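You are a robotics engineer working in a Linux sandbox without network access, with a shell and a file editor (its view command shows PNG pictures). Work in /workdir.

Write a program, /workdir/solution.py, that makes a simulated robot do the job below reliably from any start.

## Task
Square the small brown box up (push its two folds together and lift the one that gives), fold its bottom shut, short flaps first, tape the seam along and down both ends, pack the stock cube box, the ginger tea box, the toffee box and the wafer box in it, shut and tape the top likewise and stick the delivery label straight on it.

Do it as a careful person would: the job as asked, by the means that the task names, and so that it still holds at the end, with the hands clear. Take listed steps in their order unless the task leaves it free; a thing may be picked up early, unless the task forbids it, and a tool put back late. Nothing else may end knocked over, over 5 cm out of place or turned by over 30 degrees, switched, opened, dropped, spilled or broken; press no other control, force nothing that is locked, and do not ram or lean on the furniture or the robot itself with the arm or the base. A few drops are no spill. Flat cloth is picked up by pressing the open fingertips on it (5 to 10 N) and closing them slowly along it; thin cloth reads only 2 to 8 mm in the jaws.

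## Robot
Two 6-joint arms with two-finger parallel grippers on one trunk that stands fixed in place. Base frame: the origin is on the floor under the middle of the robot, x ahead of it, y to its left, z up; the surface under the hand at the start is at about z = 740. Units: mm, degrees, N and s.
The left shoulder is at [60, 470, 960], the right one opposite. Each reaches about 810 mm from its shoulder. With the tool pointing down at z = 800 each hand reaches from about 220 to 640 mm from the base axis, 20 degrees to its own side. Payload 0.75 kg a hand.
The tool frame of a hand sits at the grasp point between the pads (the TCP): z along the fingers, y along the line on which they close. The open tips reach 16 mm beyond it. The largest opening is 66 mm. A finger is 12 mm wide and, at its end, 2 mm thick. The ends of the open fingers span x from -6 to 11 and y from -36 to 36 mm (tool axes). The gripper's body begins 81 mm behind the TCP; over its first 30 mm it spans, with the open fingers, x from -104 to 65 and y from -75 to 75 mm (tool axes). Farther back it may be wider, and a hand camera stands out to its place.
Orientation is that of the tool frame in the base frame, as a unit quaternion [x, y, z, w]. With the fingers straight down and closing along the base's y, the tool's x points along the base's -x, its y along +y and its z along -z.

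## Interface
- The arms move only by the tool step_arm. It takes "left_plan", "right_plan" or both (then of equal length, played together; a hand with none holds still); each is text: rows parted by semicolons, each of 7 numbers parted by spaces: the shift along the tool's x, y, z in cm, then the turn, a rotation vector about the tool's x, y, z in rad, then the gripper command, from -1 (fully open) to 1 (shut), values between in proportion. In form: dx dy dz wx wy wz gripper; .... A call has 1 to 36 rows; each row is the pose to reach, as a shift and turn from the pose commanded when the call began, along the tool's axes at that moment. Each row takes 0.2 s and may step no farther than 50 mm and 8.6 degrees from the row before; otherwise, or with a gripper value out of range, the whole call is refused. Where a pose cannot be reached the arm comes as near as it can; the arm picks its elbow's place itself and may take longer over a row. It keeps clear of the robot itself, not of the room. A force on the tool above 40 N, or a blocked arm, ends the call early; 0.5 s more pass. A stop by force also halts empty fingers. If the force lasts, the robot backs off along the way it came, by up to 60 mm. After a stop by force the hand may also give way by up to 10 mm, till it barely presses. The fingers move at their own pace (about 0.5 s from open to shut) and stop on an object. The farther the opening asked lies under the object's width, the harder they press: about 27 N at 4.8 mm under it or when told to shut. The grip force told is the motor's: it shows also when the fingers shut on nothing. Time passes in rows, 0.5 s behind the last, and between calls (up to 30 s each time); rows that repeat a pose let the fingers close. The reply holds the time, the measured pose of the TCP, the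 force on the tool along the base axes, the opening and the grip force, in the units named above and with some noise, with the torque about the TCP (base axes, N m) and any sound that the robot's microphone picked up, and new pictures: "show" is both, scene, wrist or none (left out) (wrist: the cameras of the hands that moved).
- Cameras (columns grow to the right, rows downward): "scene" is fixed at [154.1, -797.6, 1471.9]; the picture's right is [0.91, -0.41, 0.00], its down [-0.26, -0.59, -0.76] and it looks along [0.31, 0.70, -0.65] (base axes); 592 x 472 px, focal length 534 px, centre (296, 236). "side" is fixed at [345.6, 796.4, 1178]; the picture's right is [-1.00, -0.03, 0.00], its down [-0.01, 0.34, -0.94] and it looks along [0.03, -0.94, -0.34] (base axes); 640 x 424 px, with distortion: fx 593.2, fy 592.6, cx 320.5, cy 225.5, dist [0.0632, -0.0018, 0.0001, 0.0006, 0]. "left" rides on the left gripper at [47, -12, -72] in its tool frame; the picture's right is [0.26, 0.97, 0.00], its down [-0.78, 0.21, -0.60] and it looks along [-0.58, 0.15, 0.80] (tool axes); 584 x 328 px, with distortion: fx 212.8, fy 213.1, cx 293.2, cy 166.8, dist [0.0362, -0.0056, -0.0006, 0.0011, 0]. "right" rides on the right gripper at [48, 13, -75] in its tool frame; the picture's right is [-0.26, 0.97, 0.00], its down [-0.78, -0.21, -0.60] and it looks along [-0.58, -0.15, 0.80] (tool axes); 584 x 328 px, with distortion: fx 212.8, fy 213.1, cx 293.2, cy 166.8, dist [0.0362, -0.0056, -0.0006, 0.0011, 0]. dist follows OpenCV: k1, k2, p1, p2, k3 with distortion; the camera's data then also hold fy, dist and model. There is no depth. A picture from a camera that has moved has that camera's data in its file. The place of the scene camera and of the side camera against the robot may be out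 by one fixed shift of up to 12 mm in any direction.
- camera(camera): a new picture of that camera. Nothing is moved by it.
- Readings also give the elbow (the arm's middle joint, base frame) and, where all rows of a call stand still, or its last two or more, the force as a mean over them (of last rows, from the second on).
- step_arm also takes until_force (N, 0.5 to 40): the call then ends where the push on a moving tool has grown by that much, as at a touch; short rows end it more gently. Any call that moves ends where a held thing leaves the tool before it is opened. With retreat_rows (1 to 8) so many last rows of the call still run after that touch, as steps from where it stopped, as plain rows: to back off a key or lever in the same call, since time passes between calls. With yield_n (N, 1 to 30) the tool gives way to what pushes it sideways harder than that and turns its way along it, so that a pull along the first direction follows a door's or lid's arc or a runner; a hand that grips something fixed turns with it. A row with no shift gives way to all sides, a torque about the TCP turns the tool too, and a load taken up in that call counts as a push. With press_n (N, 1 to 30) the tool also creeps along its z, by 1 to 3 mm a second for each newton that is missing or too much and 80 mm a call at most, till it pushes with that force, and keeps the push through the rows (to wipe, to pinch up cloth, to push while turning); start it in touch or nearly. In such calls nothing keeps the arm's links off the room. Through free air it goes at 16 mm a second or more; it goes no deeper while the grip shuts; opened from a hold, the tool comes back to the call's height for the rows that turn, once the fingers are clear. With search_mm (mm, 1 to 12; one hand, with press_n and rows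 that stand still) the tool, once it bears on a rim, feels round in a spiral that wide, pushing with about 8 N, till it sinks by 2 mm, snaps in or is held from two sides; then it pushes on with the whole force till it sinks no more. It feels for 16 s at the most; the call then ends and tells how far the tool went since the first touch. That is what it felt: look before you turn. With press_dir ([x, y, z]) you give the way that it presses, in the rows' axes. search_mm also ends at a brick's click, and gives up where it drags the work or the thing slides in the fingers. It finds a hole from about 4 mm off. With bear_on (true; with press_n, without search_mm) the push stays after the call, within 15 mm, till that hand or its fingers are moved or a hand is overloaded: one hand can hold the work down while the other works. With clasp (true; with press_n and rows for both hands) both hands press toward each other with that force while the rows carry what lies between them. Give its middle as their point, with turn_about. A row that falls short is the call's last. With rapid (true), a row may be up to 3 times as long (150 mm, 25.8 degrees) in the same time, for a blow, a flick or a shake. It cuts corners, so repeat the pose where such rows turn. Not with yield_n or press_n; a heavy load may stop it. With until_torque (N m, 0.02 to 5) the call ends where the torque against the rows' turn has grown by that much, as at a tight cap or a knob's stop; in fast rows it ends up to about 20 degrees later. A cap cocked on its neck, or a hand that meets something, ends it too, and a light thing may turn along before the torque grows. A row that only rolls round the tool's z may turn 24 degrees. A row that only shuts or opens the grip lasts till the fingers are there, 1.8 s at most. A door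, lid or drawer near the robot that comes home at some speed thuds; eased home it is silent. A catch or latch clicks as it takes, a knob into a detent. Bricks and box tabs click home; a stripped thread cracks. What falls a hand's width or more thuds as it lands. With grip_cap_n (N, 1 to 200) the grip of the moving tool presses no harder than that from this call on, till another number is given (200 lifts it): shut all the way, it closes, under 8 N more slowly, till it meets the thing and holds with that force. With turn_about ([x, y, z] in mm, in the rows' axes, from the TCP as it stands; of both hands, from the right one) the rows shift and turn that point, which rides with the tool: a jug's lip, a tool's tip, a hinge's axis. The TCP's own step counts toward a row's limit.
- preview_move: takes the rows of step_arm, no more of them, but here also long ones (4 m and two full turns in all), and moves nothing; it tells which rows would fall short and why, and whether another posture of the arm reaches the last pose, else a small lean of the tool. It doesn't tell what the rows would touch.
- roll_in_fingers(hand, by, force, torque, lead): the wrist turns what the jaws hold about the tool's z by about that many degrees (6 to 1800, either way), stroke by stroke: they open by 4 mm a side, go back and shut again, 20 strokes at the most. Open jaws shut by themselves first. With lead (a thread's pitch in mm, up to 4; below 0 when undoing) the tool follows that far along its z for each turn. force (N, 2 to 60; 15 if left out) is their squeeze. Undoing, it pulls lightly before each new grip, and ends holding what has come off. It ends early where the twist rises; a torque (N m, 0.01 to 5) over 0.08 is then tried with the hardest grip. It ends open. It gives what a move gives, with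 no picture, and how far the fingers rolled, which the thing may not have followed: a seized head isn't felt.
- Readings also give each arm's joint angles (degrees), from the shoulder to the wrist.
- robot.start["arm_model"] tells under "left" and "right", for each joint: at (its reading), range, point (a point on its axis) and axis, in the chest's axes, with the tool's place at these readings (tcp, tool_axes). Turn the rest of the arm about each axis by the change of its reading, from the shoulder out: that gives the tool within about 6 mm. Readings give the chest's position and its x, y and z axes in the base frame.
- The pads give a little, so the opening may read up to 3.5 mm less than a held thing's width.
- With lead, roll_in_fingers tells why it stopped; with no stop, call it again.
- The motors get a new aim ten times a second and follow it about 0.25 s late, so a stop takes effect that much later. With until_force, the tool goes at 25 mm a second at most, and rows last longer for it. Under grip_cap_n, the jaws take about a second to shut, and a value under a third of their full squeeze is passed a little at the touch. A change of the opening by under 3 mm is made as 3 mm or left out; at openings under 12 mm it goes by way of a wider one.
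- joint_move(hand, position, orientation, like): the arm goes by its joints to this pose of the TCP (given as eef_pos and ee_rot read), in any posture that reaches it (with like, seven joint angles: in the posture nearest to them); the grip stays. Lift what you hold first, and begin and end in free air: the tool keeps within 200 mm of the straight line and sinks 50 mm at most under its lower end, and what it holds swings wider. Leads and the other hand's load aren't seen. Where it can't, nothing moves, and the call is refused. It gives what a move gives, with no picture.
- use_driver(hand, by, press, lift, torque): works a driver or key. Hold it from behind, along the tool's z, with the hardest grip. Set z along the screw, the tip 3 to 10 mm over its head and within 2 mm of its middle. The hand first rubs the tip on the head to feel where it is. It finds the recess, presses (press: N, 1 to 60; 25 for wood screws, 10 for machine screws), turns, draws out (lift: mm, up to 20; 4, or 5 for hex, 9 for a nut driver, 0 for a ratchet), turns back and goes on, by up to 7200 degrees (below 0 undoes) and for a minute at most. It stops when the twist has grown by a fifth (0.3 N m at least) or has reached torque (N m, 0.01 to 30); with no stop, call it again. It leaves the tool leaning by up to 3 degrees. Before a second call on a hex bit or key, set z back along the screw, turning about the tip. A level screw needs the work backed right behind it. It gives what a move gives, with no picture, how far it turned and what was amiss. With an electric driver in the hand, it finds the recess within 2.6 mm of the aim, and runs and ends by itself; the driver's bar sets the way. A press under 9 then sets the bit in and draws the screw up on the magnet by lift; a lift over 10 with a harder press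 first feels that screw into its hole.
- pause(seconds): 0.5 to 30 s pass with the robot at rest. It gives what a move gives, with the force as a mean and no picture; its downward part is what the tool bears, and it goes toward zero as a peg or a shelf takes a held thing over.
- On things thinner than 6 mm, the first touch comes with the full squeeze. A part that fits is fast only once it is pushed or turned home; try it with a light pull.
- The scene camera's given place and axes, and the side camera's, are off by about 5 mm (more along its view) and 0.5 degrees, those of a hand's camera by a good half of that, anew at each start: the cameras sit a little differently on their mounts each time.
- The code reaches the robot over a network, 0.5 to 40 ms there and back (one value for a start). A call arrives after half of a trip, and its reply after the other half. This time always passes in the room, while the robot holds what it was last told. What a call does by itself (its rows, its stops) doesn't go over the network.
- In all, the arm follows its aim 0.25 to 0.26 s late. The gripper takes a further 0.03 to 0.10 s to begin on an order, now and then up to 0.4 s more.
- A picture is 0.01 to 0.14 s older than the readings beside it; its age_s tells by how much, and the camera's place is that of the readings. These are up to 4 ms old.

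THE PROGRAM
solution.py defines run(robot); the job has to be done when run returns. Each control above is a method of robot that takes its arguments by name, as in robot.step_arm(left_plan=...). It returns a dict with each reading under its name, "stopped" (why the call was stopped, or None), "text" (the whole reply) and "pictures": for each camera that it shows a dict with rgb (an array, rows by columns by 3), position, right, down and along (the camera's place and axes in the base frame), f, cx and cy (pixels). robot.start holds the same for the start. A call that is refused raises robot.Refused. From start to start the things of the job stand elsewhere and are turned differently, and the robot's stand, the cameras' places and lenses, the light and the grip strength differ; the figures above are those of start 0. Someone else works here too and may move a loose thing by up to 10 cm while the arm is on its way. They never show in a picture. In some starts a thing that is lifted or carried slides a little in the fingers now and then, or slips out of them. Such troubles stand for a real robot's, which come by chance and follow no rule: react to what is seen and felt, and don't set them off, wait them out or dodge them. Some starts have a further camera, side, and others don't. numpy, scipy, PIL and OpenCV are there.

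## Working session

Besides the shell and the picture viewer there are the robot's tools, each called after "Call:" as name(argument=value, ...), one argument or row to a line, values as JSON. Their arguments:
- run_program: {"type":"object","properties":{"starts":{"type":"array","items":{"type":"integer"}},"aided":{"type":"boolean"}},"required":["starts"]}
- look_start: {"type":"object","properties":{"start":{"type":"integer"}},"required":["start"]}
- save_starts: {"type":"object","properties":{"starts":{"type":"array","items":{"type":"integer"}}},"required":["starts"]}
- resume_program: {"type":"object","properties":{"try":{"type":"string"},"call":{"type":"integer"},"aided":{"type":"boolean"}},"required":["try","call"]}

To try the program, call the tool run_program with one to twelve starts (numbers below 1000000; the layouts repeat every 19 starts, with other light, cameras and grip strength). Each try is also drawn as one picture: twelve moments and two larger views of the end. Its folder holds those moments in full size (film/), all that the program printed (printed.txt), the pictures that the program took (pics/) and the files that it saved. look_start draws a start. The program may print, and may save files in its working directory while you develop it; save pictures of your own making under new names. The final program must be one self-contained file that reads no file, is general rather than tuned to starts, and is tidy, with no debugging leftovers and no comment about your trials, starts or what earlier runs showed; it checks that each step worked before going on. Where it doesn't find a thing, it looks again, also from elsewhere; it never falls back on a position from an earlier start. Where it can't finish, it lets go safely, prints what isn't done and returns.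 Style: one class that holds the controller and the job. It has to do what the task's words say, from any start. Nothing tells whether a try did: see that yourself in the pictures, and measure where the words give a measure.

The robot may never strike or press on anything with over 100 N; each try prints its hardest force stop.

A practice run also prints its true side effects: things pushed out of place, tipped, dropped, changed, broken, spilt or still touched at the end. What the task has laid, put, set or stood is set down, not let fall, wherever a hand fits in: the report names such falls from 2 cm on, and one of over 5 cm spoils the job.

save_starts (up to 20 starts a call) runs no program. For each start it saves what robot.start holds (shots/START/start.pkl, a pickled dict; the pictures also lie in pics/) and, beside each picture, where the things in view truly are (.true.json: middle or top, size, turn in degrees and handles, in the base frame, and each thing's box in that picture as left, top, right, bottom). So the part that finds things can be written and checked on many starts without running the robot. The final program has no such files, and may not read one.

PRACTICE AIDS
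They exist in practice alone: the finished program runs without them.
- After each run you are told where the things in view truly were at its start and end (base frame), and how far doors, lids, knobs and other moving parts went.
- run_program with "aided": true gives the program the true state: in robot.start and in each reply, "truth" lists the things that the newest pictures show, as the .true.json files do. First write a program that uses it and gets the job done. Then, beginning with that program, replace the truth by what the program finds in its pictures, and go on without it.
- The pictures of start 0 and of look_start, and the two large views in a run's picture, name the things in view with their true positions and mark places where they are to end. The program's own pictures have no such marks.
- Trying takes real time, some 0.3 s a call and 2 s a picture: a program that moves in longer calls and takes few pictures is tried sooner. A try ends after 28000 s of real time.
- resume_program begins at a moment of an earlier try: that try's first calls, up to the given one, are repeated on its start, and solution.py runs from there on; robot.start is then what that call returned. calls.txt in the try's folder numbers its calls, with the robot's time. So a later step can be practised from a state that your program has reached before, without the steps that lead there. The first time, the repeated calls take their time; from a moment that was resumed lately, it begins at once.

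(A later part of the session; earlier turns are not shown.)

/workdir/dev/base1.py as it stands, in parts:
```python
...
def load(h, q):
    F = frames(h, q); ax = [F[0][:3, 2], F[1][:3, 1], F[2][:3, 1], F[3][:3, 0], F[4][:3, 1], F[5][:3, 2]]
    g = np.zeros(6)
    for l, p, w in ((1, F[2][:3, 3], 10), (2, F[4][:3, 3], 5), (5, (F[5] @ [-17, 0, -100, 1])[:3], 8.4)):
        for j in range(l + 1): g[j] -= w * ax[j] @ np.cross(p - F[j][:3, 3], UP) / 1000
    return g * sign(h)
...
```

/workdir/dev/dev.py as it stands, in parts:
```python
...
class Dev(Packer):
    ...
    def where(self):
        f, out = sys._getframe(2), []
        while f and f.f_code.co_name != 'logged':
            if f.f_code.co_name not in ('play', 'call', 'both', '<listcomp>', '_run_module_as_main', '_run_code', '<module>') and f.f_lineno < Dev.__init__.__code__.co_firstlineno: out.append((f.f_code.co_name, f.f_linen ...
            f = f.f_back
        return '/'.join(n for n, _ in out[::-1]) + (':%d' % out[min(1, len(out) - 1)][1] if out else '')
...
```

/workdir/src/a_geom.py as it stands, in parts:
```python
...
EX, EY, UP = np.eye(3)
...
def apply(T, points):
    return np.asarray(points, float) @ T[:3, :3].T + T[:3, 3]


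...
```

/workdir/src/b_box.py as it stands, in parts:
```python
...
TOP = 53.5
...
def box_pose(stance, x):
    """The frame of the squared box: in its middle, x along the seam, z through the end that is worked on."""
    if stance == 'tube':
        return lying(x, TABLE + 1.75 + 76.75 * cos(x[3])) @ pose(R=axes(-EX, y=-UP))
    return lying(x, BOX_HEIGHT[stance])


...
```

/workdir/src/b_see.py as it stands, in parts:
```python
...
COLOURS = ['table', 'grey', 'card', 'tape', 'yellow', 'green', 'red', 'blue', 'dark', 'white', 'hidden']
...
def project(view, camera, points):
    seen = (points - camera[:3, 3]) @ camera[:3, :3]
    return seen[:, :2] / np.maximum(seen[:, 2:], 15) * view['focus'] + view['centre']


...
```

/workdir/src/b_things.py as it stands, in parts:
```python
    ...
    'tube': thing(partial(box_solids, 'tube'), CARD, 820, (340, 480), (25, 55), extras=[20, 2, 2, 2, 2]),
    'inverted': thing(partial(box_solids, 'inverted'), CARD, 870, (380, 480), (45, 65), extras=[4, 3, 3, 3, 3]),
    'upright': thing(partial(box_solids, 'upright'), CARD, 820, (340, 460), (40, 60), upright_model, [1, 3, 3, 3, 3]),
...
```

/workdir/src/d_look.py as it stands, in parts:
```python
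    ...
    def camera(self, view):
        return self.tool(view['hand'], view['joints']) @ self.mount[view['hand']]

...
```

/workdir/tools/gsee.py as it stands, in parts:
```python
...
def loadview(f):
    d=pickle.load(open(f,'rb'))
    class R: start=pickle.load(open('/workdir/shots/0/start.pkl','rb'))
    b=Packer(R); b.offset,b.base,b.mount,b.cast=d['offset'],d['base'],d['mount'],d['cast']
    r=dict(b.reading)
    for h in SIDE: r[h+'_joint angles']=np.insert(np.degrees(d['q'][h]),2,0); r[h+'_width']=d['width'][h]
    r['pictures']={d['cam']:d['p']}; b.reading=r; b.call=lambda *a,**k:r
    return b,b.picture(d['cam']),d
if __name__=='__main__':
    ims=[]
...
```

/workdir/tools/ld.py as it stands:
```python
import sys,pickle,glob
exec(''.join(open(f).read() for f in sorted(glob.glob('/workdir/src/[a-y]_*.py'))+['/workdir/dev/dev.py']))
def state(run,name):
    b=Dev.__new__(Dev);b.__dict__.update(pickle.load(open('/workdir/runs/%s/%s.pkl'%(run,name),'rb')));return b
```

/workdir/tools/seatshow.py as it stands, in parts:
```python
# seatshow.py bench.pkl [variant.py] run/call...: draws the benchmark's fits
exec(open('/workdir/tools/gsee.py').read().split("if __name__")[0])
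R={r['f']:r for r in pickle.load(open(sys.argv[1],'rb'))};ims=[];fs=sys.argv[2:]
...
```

View /workdir/view/a.png

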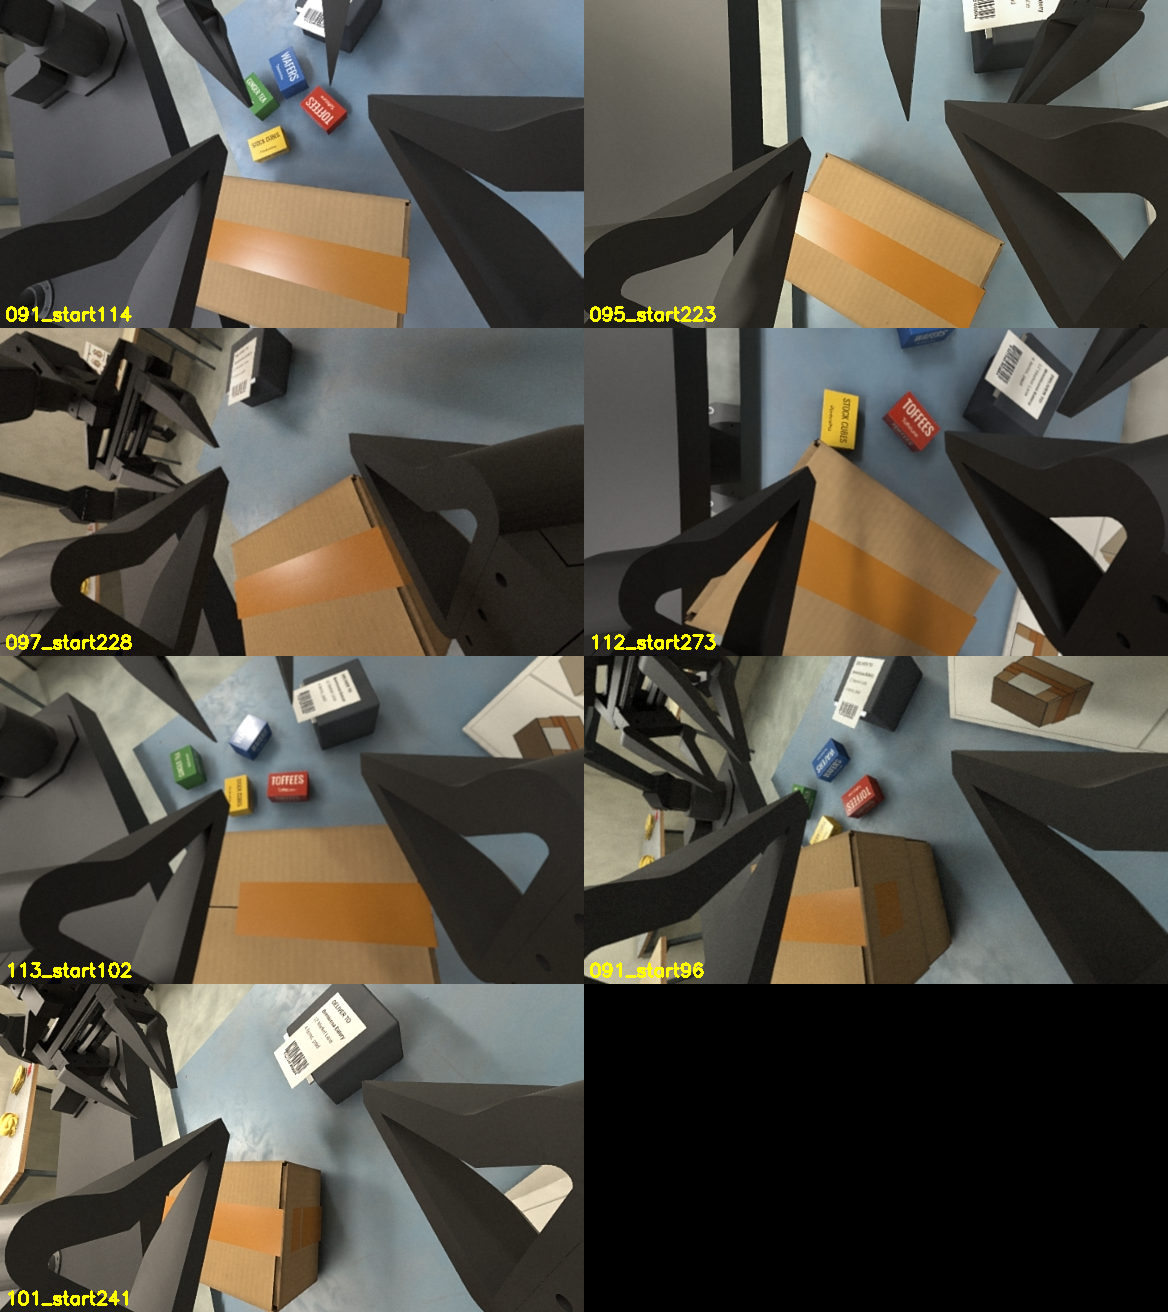

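```bash
cd /workdir && ./lg 112_start273 186 197 "^$" | cut -c1-200; cat > /tmp/a.py <<'E'
exec(open('/workdir/tools/gsee.py').read().split("if __name__")[0])
m=pickle.load(open(glob.glob('/workdir/runs/112_start273/mT19*.pkl')[0],'rb'))
B=box_pose('inverted',m['known']['inverted']);points=np.linspace([-95, 0, TOP], [95, 0, TOP], 20);ims=[]
for n in range(188,196):
    f='/workdir/runs/112_start273/%d.pk'%n
    if not os.path.exists(f):continue
    b,view,d=loadview(f)
    pixels = np.array([project(view, b.camera(view), apply(B, points + y * EY)) for y in (-7, 7, -52, 52)]).T[::-1]
    hue = map_coordinates(cv2.blur(view['layers'][0] - view['layers'][1], (3, 3)), pixels, order=1)
    visible = map_coordinates(view['colours'] != COLOURS.index('hidden'), pixels, order=0).all(1)
    print(n,np.where(visible,np.round(100*(hue[:,:2].min(1)-hue[:,2:].max(1))),-99).astype(int))
    im=np.clip(np.exp(view['logs'])-12,0,255).astype(np.uint8)
    for y,x in pixels.reshape(2,-1).T:cv2.circle(im,(int(x),int(y)),1,(0,255,0),-1)
    ims.append(im)
cv2.imwrite('/workdir/view/a.png',np.hstack(ims[-3:])[...,::-1])
E
python3 /tmp/a.py
```

```text
186 put_back/put:1487 R [479 -495 875] e[1 3 -1] F[-1 0 -2] w43.7
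fit 187 see/fit:1334 [ 512.3 -463.2 20.1 0. ] hits [126] of [131] doubt 0.1
SAW tape gun [512 -463 20 0] error [2 8 0]
188 go_to_any/travel:1104 R [554 -203 1025] e[-1 -1 3] F[-4 -2 0]
TAPED 1 True
190 go_to_any/travel:1104 R [466 -99 1029] e[0 0 3] F[-1 -1 -1]
192 go_to_any/travel:1104 R [371 -38 1047] e[1 0 1] F[4 4 -1]
194 go_to_any/travel:1104 R [326 -19 1003] e[1 1 3] F[0 0 1]
TAPED 0 False
TROUBLE 195 shut and tape its bottom RuntimeError('the tape has gaps') ['seal:2261']
MARK T196 call 196
197 go_to_any/travel:1104 L [302 450 1091] e[2 0 1] F[2 -1 3]
189 [-99 -99 -99 -99 -99 -99 -99 -99 -99 -99 -99 -99 -99 -99 -99 -99 -99 -99 -17 -13]
191 [-99  47  46  45  44  45  43  43  40  36  30  20  11   2  -3  -5  -2   4  12  24]
193 [-99 -99 -99 -99  22  29  36  46  51  57  64  66  68 -99 -99 -99 -99 -99 -99 -99]
195 [-99 -99 -99 -99 -99 -99  72  72  73  70  72  68  66  63 -99 -99 -99 -99 -99 -99]
```

View /workdir/view/a.png

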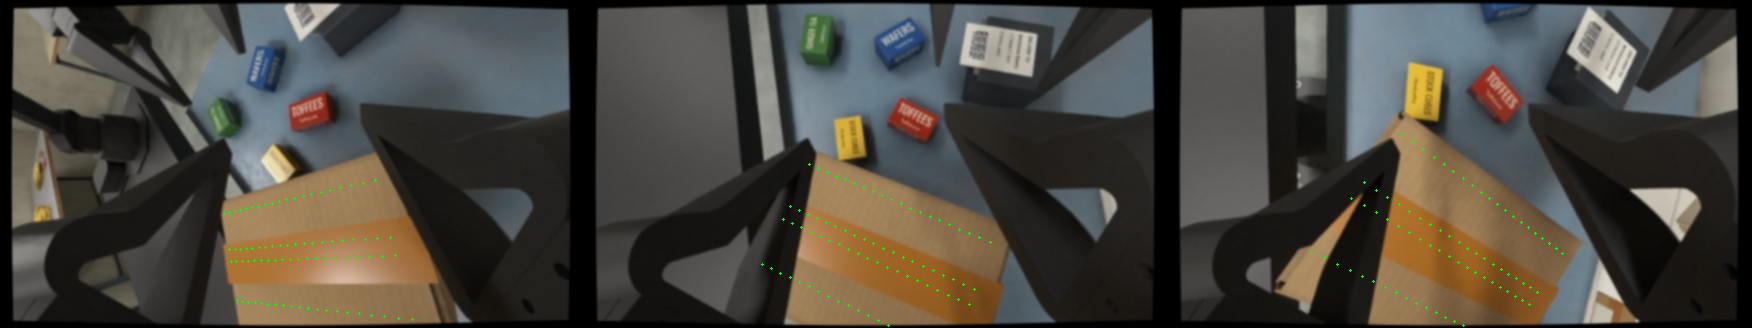

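```bash
cd /workdir && cmp solution.py bak/final110.py && echo same && wc -l src/*.py
```

```text
same
   212 src/a_geom.py
    43 src/b_box.py
   125 src/b_see.py
   142 src/b_things.py
   243 src/b_ways.py
   396 src/c_ctrl.py
   123 src/d_look.py
   183 src/e_find.py
   180 src/f_carry.py
   796 src/g_job.py
     4 src/z_run.py
  2447 total
```

```bash
cd /workdir && grep -n "def " src/g_job.py src/f_carry.py | head -120
```

```text
src/g_job.py:4:    def box(self):
src/g_job.py:7:    def squaring(self, x, ignore=()):
src/g_job.py:17:    def standing(self, x, ignore=()):
src/g_job.py:24:    def turning(self, x, filling, ignore=()):
src/g_job.py:26:        def script(hand, turn, rolls):
src/g_job.py:32:    def sliding(self, stance, x, place, ignore=()):
src/g_job.py:34:        def script(hand, along, pitches):
src/g_job.py:40:    def closing(self, B, ignore=()):
src/g_job.py:45:    def folding_right(self, stance, x, flap, skew=0, ignore=()):
src/g_job.py:51:    def folding_left(self, stance, x, skew=0, ignore=()):
src/g_job.py:56:    def course(self, stance, x, grip, ignore=()):
src/g_job.py:62:    def sealing(self, stance, x, ignore=()):
src/g_job.py:69:    def choose_places(self):
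src/g_job.py:71:        def for_filling(x):
src/g_job.py:75:        def for_shutting(x):
src/g_job.py:89:    def choose_drag(self):
src/g_job.py:94:        def clearances(x, pull):
src/g_job.py:100:        def merits(along, pull):
src/g_job.py:106:        def nearness(along, pull):
src/g_job.py:116:    def make_room(self, place):
src/g_job.py:121:        def free(name, x, margin):
src/g_job.py:125:        def cleared(name):
src/g_job.py:140:    def lay_out(self):
src/g_job.py:151:    def square(self):
src/g_job.py:179:    def stand_up(self):
src/g_job.py:195:    def turn_over(self):
src/g_job.py:215:    def clasp(self, place):
src/g_job.py:227:    def push(self, aside, turn):
src/g_job.py:240:    def tow(self, far):
src/g_job.py:257:    def slide(self, place, within=18):
src/g_job.py:280:    def bend_long_flaps(self, script, rest):
src/g_job.py:292:    def next_goods(self):
src/g_job.py:301:    def pack(self, count):
src/g_job.py:303:        def way_in(column, row, tilt, turn):
src/g_job.py:330:    def in_box(self, name):
src/g_job.py:337:    def find_fallen(self):
src/g_job.py:357:    def fold(self, flap):
src/g_job.py:367:    def note_flaps(self, angles):
src/g_job.py:370:    def fold_short_flaps(self):
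src/g_job.py:387:    def line_up(self, within):
src/g_job.py:392:    def fold_in(self):
src/g_job.py:415:    def shut(self):
src/g_job.py:434:    def see_gun(self, again=False):
src/g_job.py:436:        def gun(s):
src/g_job.py:439:        def matches(points, width):
src/g_job.py:444:        def misfit(s, width):
src/g_job.py:459:    def find_gun(self):
src/g_job.py:461:        def merit(x):
src/g_job.py:480:    def fetch_gun(self, x, away):
src/g_job.py:482:        def way(script, *option):
src/g_job.py:497:    def gun_room(self, x, step):
src/g_job.py:502:    def rake_gun(self, x):
src/g_job.py:510:            def merit(pull):
src/g_job.py:518:    def take_gun(self):
src/g_job.py:534:    def roll(self, steps, mm=6, pried=0):
src/g_job.py:540:    def pried(self, width):
src/g_job.py:544:    def roll_on(self, steps, width):
src/g_job.py:558:    def land(self, steps, width):
src/g_job.py:567:    def cut(self, steps, width):
src/g_job.py:572:    def tape(self):
src/g_job.py:603:    def taped(self, end, looks=3):
src/g_job.py:630:    def seal(self):
src/g_job.py:645:    def labelling(self):
src/g_job.py:647:        def ways(turn, side):
src/g_job.py:651:        def merit(*option):
src/g_job.py:658:    def peel(self):
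src/g_job.py:673:    def label_error(self):
src/g_job.py:678:    def lay_label(self):
src/g_job.py:691:    def fix_label(self):
src/g_job.py:708:    def label(self):
src/g_job.py:721:    def dab(self, spots):
src/g_job.py:730:    def let_go(self):
src/g_job.py:752:    def steps(self):
src/g_job.py:762:    def attempt(self, what, step):
src/g_job.py:771:    def recover(self):
src/g_job.py:778:    def achieve(self, what, step):
src/g_job.py:786:    def work(self):
src/f_carry.py:4:    def take(self, hand, name, script, options, width, opening, force):
src/f_carry.py:9:        def plan():
src/f_carry.py:36:    def put(self, hand, way, opening, into=None, worst=WORST):
src/f_carry.py:48:    def lost(self, hand):
src/f_carry.py:51:    def unload(self, hand):
src/f_carry.py:55:    def put_back(self, hand):
src/f_carry.py:64:    def draw(self, hand, name, script, options, *grasp):
src/f_carry.py:72:    def drag(self, name, point, pull, turns, force, slants=(6,)):
src/f_carry.py:81:    def grip_for(self, hand, name, solid, grips):
src/f_carry.py:85:    def lift_goods(self, hand, name, grips):
src/f_carry.py:87:        def script(*grip):
src/f_carry.py:97:    def handy(self, name, x):
src/f_carry.py:101:    def free_spots(self, name):
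src/f_carry.py:107:    def draw_goods(self, name, free=lambda x: True):
src/f_carry.py:109:        def script(x, *grip):
src/f_carry.py:112:        def liftable(x):
src/f_carry.py:115:        def merits(x):
src/f_carry.py:140:    def shift_goods(self, name, spots):
src/f_carry.py:142:        def spot_for(hand, grip):
src/f_carry.py:143:            def merit(x):
src/f_carry.py:162:    def choose_both(self, script, options, openings, ignore=()):
src/f_carry.py:164:        def merits(*option):
src/f_carry.py:170:    def together(self, ways, openings, ignore=('box',)):
src/f_carry.py:178:    def both(self, ways, first, last, mm):
```

```bash
cd /workdir && sed -n 1,300p src/g_job.py
```

```text
    # -------------------------------------------------------------- making the box

    def box(self):
        return box_pose(self.stance, self.known[self.stance])

    def squaring(self, x, ignore=()):
        """Both hands' ways for squaring a flat carton that lies at x, and their merit."""
        ignore = (*ignore, 'box', 'table')
        stops = [(heel / 3 + abs(slant - 30) / 2, heel, slant, side)
                 for heel in (0, 10) for slant in (30, 24, 36, 16) for side in (1, -1)]
        stop, left = self.choose('left', partial(squaring_stop, x), stops, ignore, 0)
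        lifts = [(abs(y) / 10, (5.5, 4, 7)[self.setbacks % 3], y, side) for y in (0, -35, 35) for side in (1, -1)]
        lift, right = self.choose('right', partial(squaring_lift, x), lifts, ignore, OPEN)
        return {'left': stop, 'right': lift}, min(left, right)

    def standing(self, x, ignore=()):
        """The right hand's way for standing up a tube that lies at x, and its merit."""
        options = [(abs(along) / 5 + abs(abs(slant) - 20) / 8, along, slant, side)
                   for along in (0, -25, 25) for slant in (-30, -15, 0, 15, 22, 30, 37) for side in (1, -1)]
        script = partial(standing_up, x, box_pose('inverted', self.bench - CREEP))
        return self.choose('right', script, options, (*ignore, 'box'), 50)

    def turning(self, x, filling, ignore=()):
        """Both hands' ways for turning the box over from x to where it is filled, and their merit."""
        def script(hand, turn, rolls):
            return turning_over(hand, box_pose('inverted', x), box_pose('upright', filling), turn, rolls[hand])
        options = [(abs(left - 100) / 8 + right / 3, turn, dict(left=left, right=right))
                   for turn in (1, -1) for left in (100, 75, 125, 150) for right in (0, 12)]
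        return self.choose_both(script, options, (0, OPEN), ignore)

    def sliding(self, stance, x, place, ignore=()):
        """Both hands' ways for sliding the box from x to another place, and their merit."""
        def script(hand, along, pitches):
            return clasping(hand, stance, x, place, along, pitches[hand])
        options = [(abs(along) / 10 + (left + right - 18) / 4, along, dict(left=left, right=right))
                   for along in (0, -30, -60) for left in (9, 28) for right in (9, 28, 42)]
        return self.choose_both(script, options, (OPEN, OPEN), ignore)

    def closing(self, B, ignore=()):
        """The left hand's way for holding the long flaps down, and its merit."""
        options = [((turn - 38) / 1.5, side, turn) for side in (1, -1) for turn in (38, 46, 54)]
        return self.choose('left', partial(holding_long, B), options, ('box', *ignore), OPEN)

    def folding_right(self, stance, x, flap, skew=0, ignore=()):
        script = partial(folding, box_pose(stance, x), hinge(flap, 0, skew), flap in (NEAR, FAR))
        slants = (0, -8, -16, -24, -32) if flap == RIGHT else (0, 8, -8)
        options = [(abs(slant) / 2, side, slant) for side in (1, -1) for slant in slants]
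        return self.choose('right', script, options, ('box', *ignore), 0)

    def folding_left(self, stance, x, skew=0, ignore=()):
        script = partial(folding_level, box_pose(stance, x), hinge(LEFT, 0, skew))
        options = [(0, -10, 0), (5, -12, 7), (10, -20, 14), (15, -30, 20), (20, -45, 26)]
        return self.choose('left', script, options, ('box', *ignore), OPEN)

    def course(self, stance, x, grip, ignore=()):
        """The tool's way when it tapes a box that stands at x, and its merit."""
        way = [taping(box_pose(stance, x), *step) @ grip
               for steps in taping_steps(stance, grip).values() for step in steps]
        return way, self.rate('right', way, ('box', 'tape gun', *ignore), 22, *gun_load(grip))[0]

    def sealing(self, stance, x, ignore=()):
        """The merits of the ways that tape a box at x, and that hold and fold its long flaps."""
        yield self.course(stance, x, gun_grip(11), ignore)[1]
        yield self.closing(box_pose(stance, x), ignore)[1] - 3
        yield self.folding_right(stance, x, RIGHT, 0, ignore)[1]
        yield self.folding_left(stance, x, 0, ignore)[1]

    def choose_places(self):
        """Chooses where the box is shut and where it is filled."""
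        def for_filling(x):
            yield min(2 * gap(footprint(x), fixed), (x[0] - self.table[0]) / 2 - 25)
            yield self.turning(x, x, GOODS)[1] + 14

        def for_shutting(x):
            yield 2 * min(gap(footprint(x), fixed), gap(footprint(x - CREEP), fixed))
            yield (x[0] - self.table[0]) / 2 - 27
            yield from (merit + 11 for stance in ('upright', 'inverted') for merit in self.sealing(stance, x, GOODS))
            yield self.sliding('upright', self.filling, x, GOODS)[1] + 12
            yield self.sliding('inverted', x, self.filling, GOODS)[1] + 12
        fixed = self.obstacles(('box', 'stand', 'shoulders', *GOODS))
        shifts = [(np.linalg.norm(shift) / 8, FILLING + shift)
                  for shift in itertools.product((0, -15, 15, 30), range(0, 91, 15), (0, 6, -6))]
        (self.filling,), _ = self.best(shifts, lambda x: least(for_filling(x)))
        shifts = [(np.linalg.norm(np.multiply(shift, [1, .7, 2])) / 10, BENCH + shift)
                  for shift in itertools.product((0, 10, -10, 20, 30), (0, -20, -40, -60, 20), (0, -3, -6, 3))]
        (self.bench,), _ = self.best(shifts, lambda x: least(for_shutting(x)))

    def choose_drag(self):
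        """Where to press on the flat carton and how to draw it so that it can be squared and stood up.

        If no single pull does that, it is drawn toward the place that suits best.
        """
        def clearances(x, pull):
            yield 3 * (apply(lying(x), [[-140, -127, 0], [180, -127, 0]])[:, 0].min() - STAND - 8 * pull.any())
            if pull.any():
                yield 3 * (gap(flat_solids(x)[0], fixed) - min(room, 20)) + 30
                yield 3 * (x[0] - min(flat[0], self.table[0] + 105)) + 30

        def merits(along, pull):
            x = dragged(flat, along, pull)
            yield from clearances(x, pull)
            yield self.standing(squared(x), GOODS)[1] + 6
            yield self.squaring(x, GOODS)[1] + (2 if pull.any() else 8)

        def nearness(along, pull):
            x = dragged(flat, along, pull)
            return min(0, *clearances(x, pull)) - np.linalg.norm((x - SQUARING) * [1, 1, 5]) / 4
        fixed, flat = self.obstacles(('box', 'stand', 'shoulders', *GOODS)), self.known['flat']
        room = gap(flat_solids(flat)[0], fixed)
        drags = [(4 + far / 20, along, rot(UP, toward) @ EX * far)
                 for along in (-130, 0, 130) for far in (40, 70, 100) for toward in range(0, 360, 45)]
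        drag, merit = self.best([(0, 0, 0 * EX)] + drags, lambda *o: least(merits(*o)))
        return drag if merit > -12 else self.best(drags, nearness)[0]

    def make_room(self, place):
        """Moves the goods that are hard to grip, or in the way of box or left hand if it is squared at this place.

        After a setback it makes do with less room.
        """
        def free(name, x, margin):
            (solid,), margin = goods_solids(name, x), margin - 5 * self.setbacks
            return gap(solid, areas) > margin and all((block_distance(c, solid) - r).min() > margin for c, r in lanes)

        def cleared(name):
            return any(self.shift_goods(name, [x for x in self.free_spots(name) if free(name, x, margin)])
                       for margin in (22, 12))
        areas = [footprint(self.bench - CREEP, 10), footprint(self.filling, 45), footprint(self.filling + 120 * EX, 45)]
        areas += flat_solids(place) if np.abs(place - self.known['flat']).max() > 1 else []
        plans = [self.squaring(place), self.sliding('upright', self.filling, self.bench, GOODS),
                 *[self.turning(x, self.filling, GOODS) for x in (self.bench, self.filling)]]
        paths = [self.rate('left', ways['left'], ('box', 'table', *GOODS), 0)[1] for ways, _ in plans]
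        lanes = [self.balls('left', path, 0) for path in paths if path is not None]
        for name in sorted(GOODS, key=lambda name: -self.known[name][1]):
            self.draw_goods(name, partial(free, name, margin=18))
            if not (free(name, self.known[name], 9) or cleared(name)):
                if not (self.shift_goods(name, self.free_spots(name)) and cleared(name)):
                    raise RuntimeError('there is no free spot for the %s' % name)

    def lay_out(self):
        """Clears the work place, and draws the flat carton to where both hands get at it."""
        self.choose_places()
        for _ in range(6):
            flat = self.see('right', 'flat')
            along, pull = self.choose_drag()
            self.make_room(dragged(flat, along, pull))
            if not pull.any():
                return
            self.drag('box', apply(lying(flat), [along, 0, 14]), pull, (0, 60, -60), 11)

    def square(self):
        """Pushes the flat carton's two folds together, lifts the right one as it gives, and bends the tube square."""
        self.lay_out()
        ways, _ = self.squaring(self.see('right', 'flat'))
        (stop, lift), inward = ways.values(), -lying(self.known['flat'])[:3, 0]
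        self.together(ways, (0, OPEN), ('box', 'table'))
        if not self.unmoved('right', 'flat'):
            raise RuntimeError('the box has been moved')
        self.both(ways, 1, 1, 8)
        for harder in range(0, 21, 3):
            self.move({'right': shifted(lift[2], harder * inward)}, mm=3)
            if np.dot(self.reading['right_contact_force'], inward + UP / 3) < -13:
                break
        self.move({'right': [shifted(T, harder * share * inward) for T, share in zip(lift[3:7], (1, 1, .7, .3))]}, mm=4)
        self.move({'right': lift[7:9]}, mm=8)
        self.move({'left': stop[2:5], 'right': lift[8:11]}, mm=6)
        self.move({'right': lift[11]}, mm=5)
        if self.pressing('right', -UP) < 2:
            raise RuntimeError('the fold has not risen')
        self.move({'left': stop[5:]}, mm=15)
        self.move({'right': lift[12:]}, mm=8)
        self.note('tube', squared(self.known['flat']))
        tube, views = self.see('right', 'tube'), [self.picture('right')]
        flat = self.search(views, flat_model, [self.known['flat']], [20, 20, 10])
        if abs(tube[3]) > 30 or self.cover(views, flat_model(flat)) > self.cover(views, THINGS['tube']['model'](tube)):
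            self.note('flat', flat)
            raise RuntimeError('the box has sprung back')

    def stand_up(self):
        """Stands the tube on its top flaps, so that its bottom is up."""
        way, _ = self.standing(self.known['tube'])
        self.opening['right'] = OPEN
        self.park('left')
        self.reach('right', way, ('box',))
        self.move({'right': way[1]}, mm=12)
        if not 1 < self.jaws('right', 0) < 12:
            self.jaws('right', OPEN)
            raise RuntimeError('the fingers missed the flap')
        self.move({'right': way[2:6]}, mm=12, deg=4)
        self.jaws('right', 50)
        self.move({'right': way[6]})
        self.note('inverted', np.r_[self.bench - CREEP, .7 * self.known['tube'][3], np.zeros(4)])
        self.see('right', 'inverted')

    def turn_over(self):
        """Turns the box over between both hands. Squeezing any harder, the left arm could not lift it."""
        if self.turning(self.see('right', 'inverted'), self.filling)[1] < 3:
            self.slide(self.filling)
        ways, _ = self.turning(self.known['inverted'], self.filling)
        self.together(ways, (0, OPEN))
        self.both(ways, 1, 1, 12)
        self.settle(*SIDE)
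        for slack in (3, 1.5, 0):
            self.move({hand: back(way[2], slack) for hand, way in ways.items()}, mm=4)
            if np.linalg.norm(self.reading['left_contact_force']) > 20:
                break
        ways = {hand: [*way[:3], back(way[3], slack), *way[4:]] for hand, way in ways.items()}
        for first, last, mm in ((3, 16, 12), (17, 17, 5), (18, 19, 8)):
            self.both(ways, first, last, mm)
        self.note('inverted', np.r_[self.filling, self.known['inverted'][3:]])
        if self.taped(0, looks=1):
            raise RuntimeError('the box has not turned over')
        self.note('upright', np.r_[self.filling, np.zeros(5)])

    def clasp(self, place):
        """Slides the box to a place between both hands, and tells whether they could get at it."""
        ways, merit = self.sliding(self.stance, self.known[self.stance], place)
        if merit > WORST:
            self.together(ways, (OPEN, OPEN))
            self.both(ways, 1, 1, 12)
            self.settle(*SIDE)
            self.both(ways, 2, 2, 4)
            self.both(ways, 3, 6, 7)
            self.note(self.stance, np.r_[place, self.known[self.stance][3:]])
        return merit > WORST

    def push(self, aside, turn):
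        """Pushes the box to the left with the right hand, and tells whether that could get at it."""
        x = self.known[self.stance]
        place = np.r_[apply(lying(x), aside * EY)[:2], x[2] + turn, x[3:]]
        script = partial(clasping, 'right', self.stance, x, place, 0)
        way, merit = self.choose('right', script, [(0, 9), (5, 28), (8, 42)], ('box',), OPEN)
        if merit > WORST:
            self.opening['right'] = OPEN
            self.reach('right', way, ('box',))
            self.move({'right': way[1:]}, mm=7)
            self.note(self.stance, place)
        return merit > WORST

    def tow(self, far):
        """Draws the box along its seam with the right hand, and tells whether that could get at it."""
        x = self.known[self.stance]
        script = partial(towing, self.box(), hinge(RIGHT, x[4 + RIGHT], x[3]), far)
        options = [(abs(slant) / 4, slant, side) for slant in (0, 15, -15) for side in (1, -1)]
        way, merit = self.choose('right', script, options, ('box',), 50)
        if merit > WORST:
            self.opening['right'] = 50
            self.reach('right', way, ('box',))
            self.move({'right': way[1]}, mm=12)
            self.jaws('right', 0)
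            self.move({'right': way[2]}, mm=6)
            self.jaws('right', 50)
            self.move({'right': way[3]})
            self.note(self.stance, np.r_[apply(lying(x), far * EX)[:2], x[2:]])
        return merit > WORST

    def slide(self, place, within=18):
        """Brings the standing box to a place between both hands, which have to turn farther than it does.

        They hardly take it along its seam: that way it is towed, as long as a long flap stands.
        If it stands too far right for the left hand, the right one pushes it over.
        """
        slack = 0
        for _ in range(5):
            x = self.known[self.stance]
            ahead, aside = (place - x[:3])[:2] @ lying(x)[:2, :2] * [x[4 + RIGHT] < 20, 1]
            across = max(abs(aside), 2.5 * abs(x[2] - place[2]))
            if max(abs(ahead), across) < within:
                return
            aim = place + [0, 0, slack * np.clip((place[2] - x[2]) / 3, -1, 1)]
            if abs(ahead) > across and self.tow(ahead):
                self.see('right', self.stance)
            elif self.clasp(aim):
                slack = min(abs(aim[2] - self.see('right', self.stance)[2]), 14)
            elif aside > within and self.push(aside, np.clip(place[2] - x[2], -aside / 5, aside / 5)):
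                self.see('right', self.stance)
            else:
                return

    def bend_long_flaps(self, script, rest):
        """Bends both long flaps so that they rest at some angle. Only the left one shows in the box's outline."""
        options = [(0, 0), (8, -25), (16, -50)]
        ways, _ = self.choose_both(lambda hand, along: script(hand, self.box(), along), options, (OPEN, OPEN))
        self.together(ways, (OPEN, OPEN))
        self.both(ways, 1, 99, 7)
        before = self.known['upright'][4 + LEFT]
        self.note_flaps({LEFT: rest, RIGHT: rest})
        self.see('right', 'upright', otherwise={LEFT: before})

    # -------------------------------------------------------------- packing

    def next_goods(self):
        """The first of the goods still to be packed that lies, or can be laid, where the right hand can take it."""
        for name in GOODS:
            if name not in self.packed.values():
                if self.handy(name, self.known[name]) > GOOD or \
                        self.shift_goods(name, [x for x in self.free_spots(name) if self.handy(name, x) > GOOD]):
                    return name
        raise RuntimeError('the right hand cannot get at the goods')
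```

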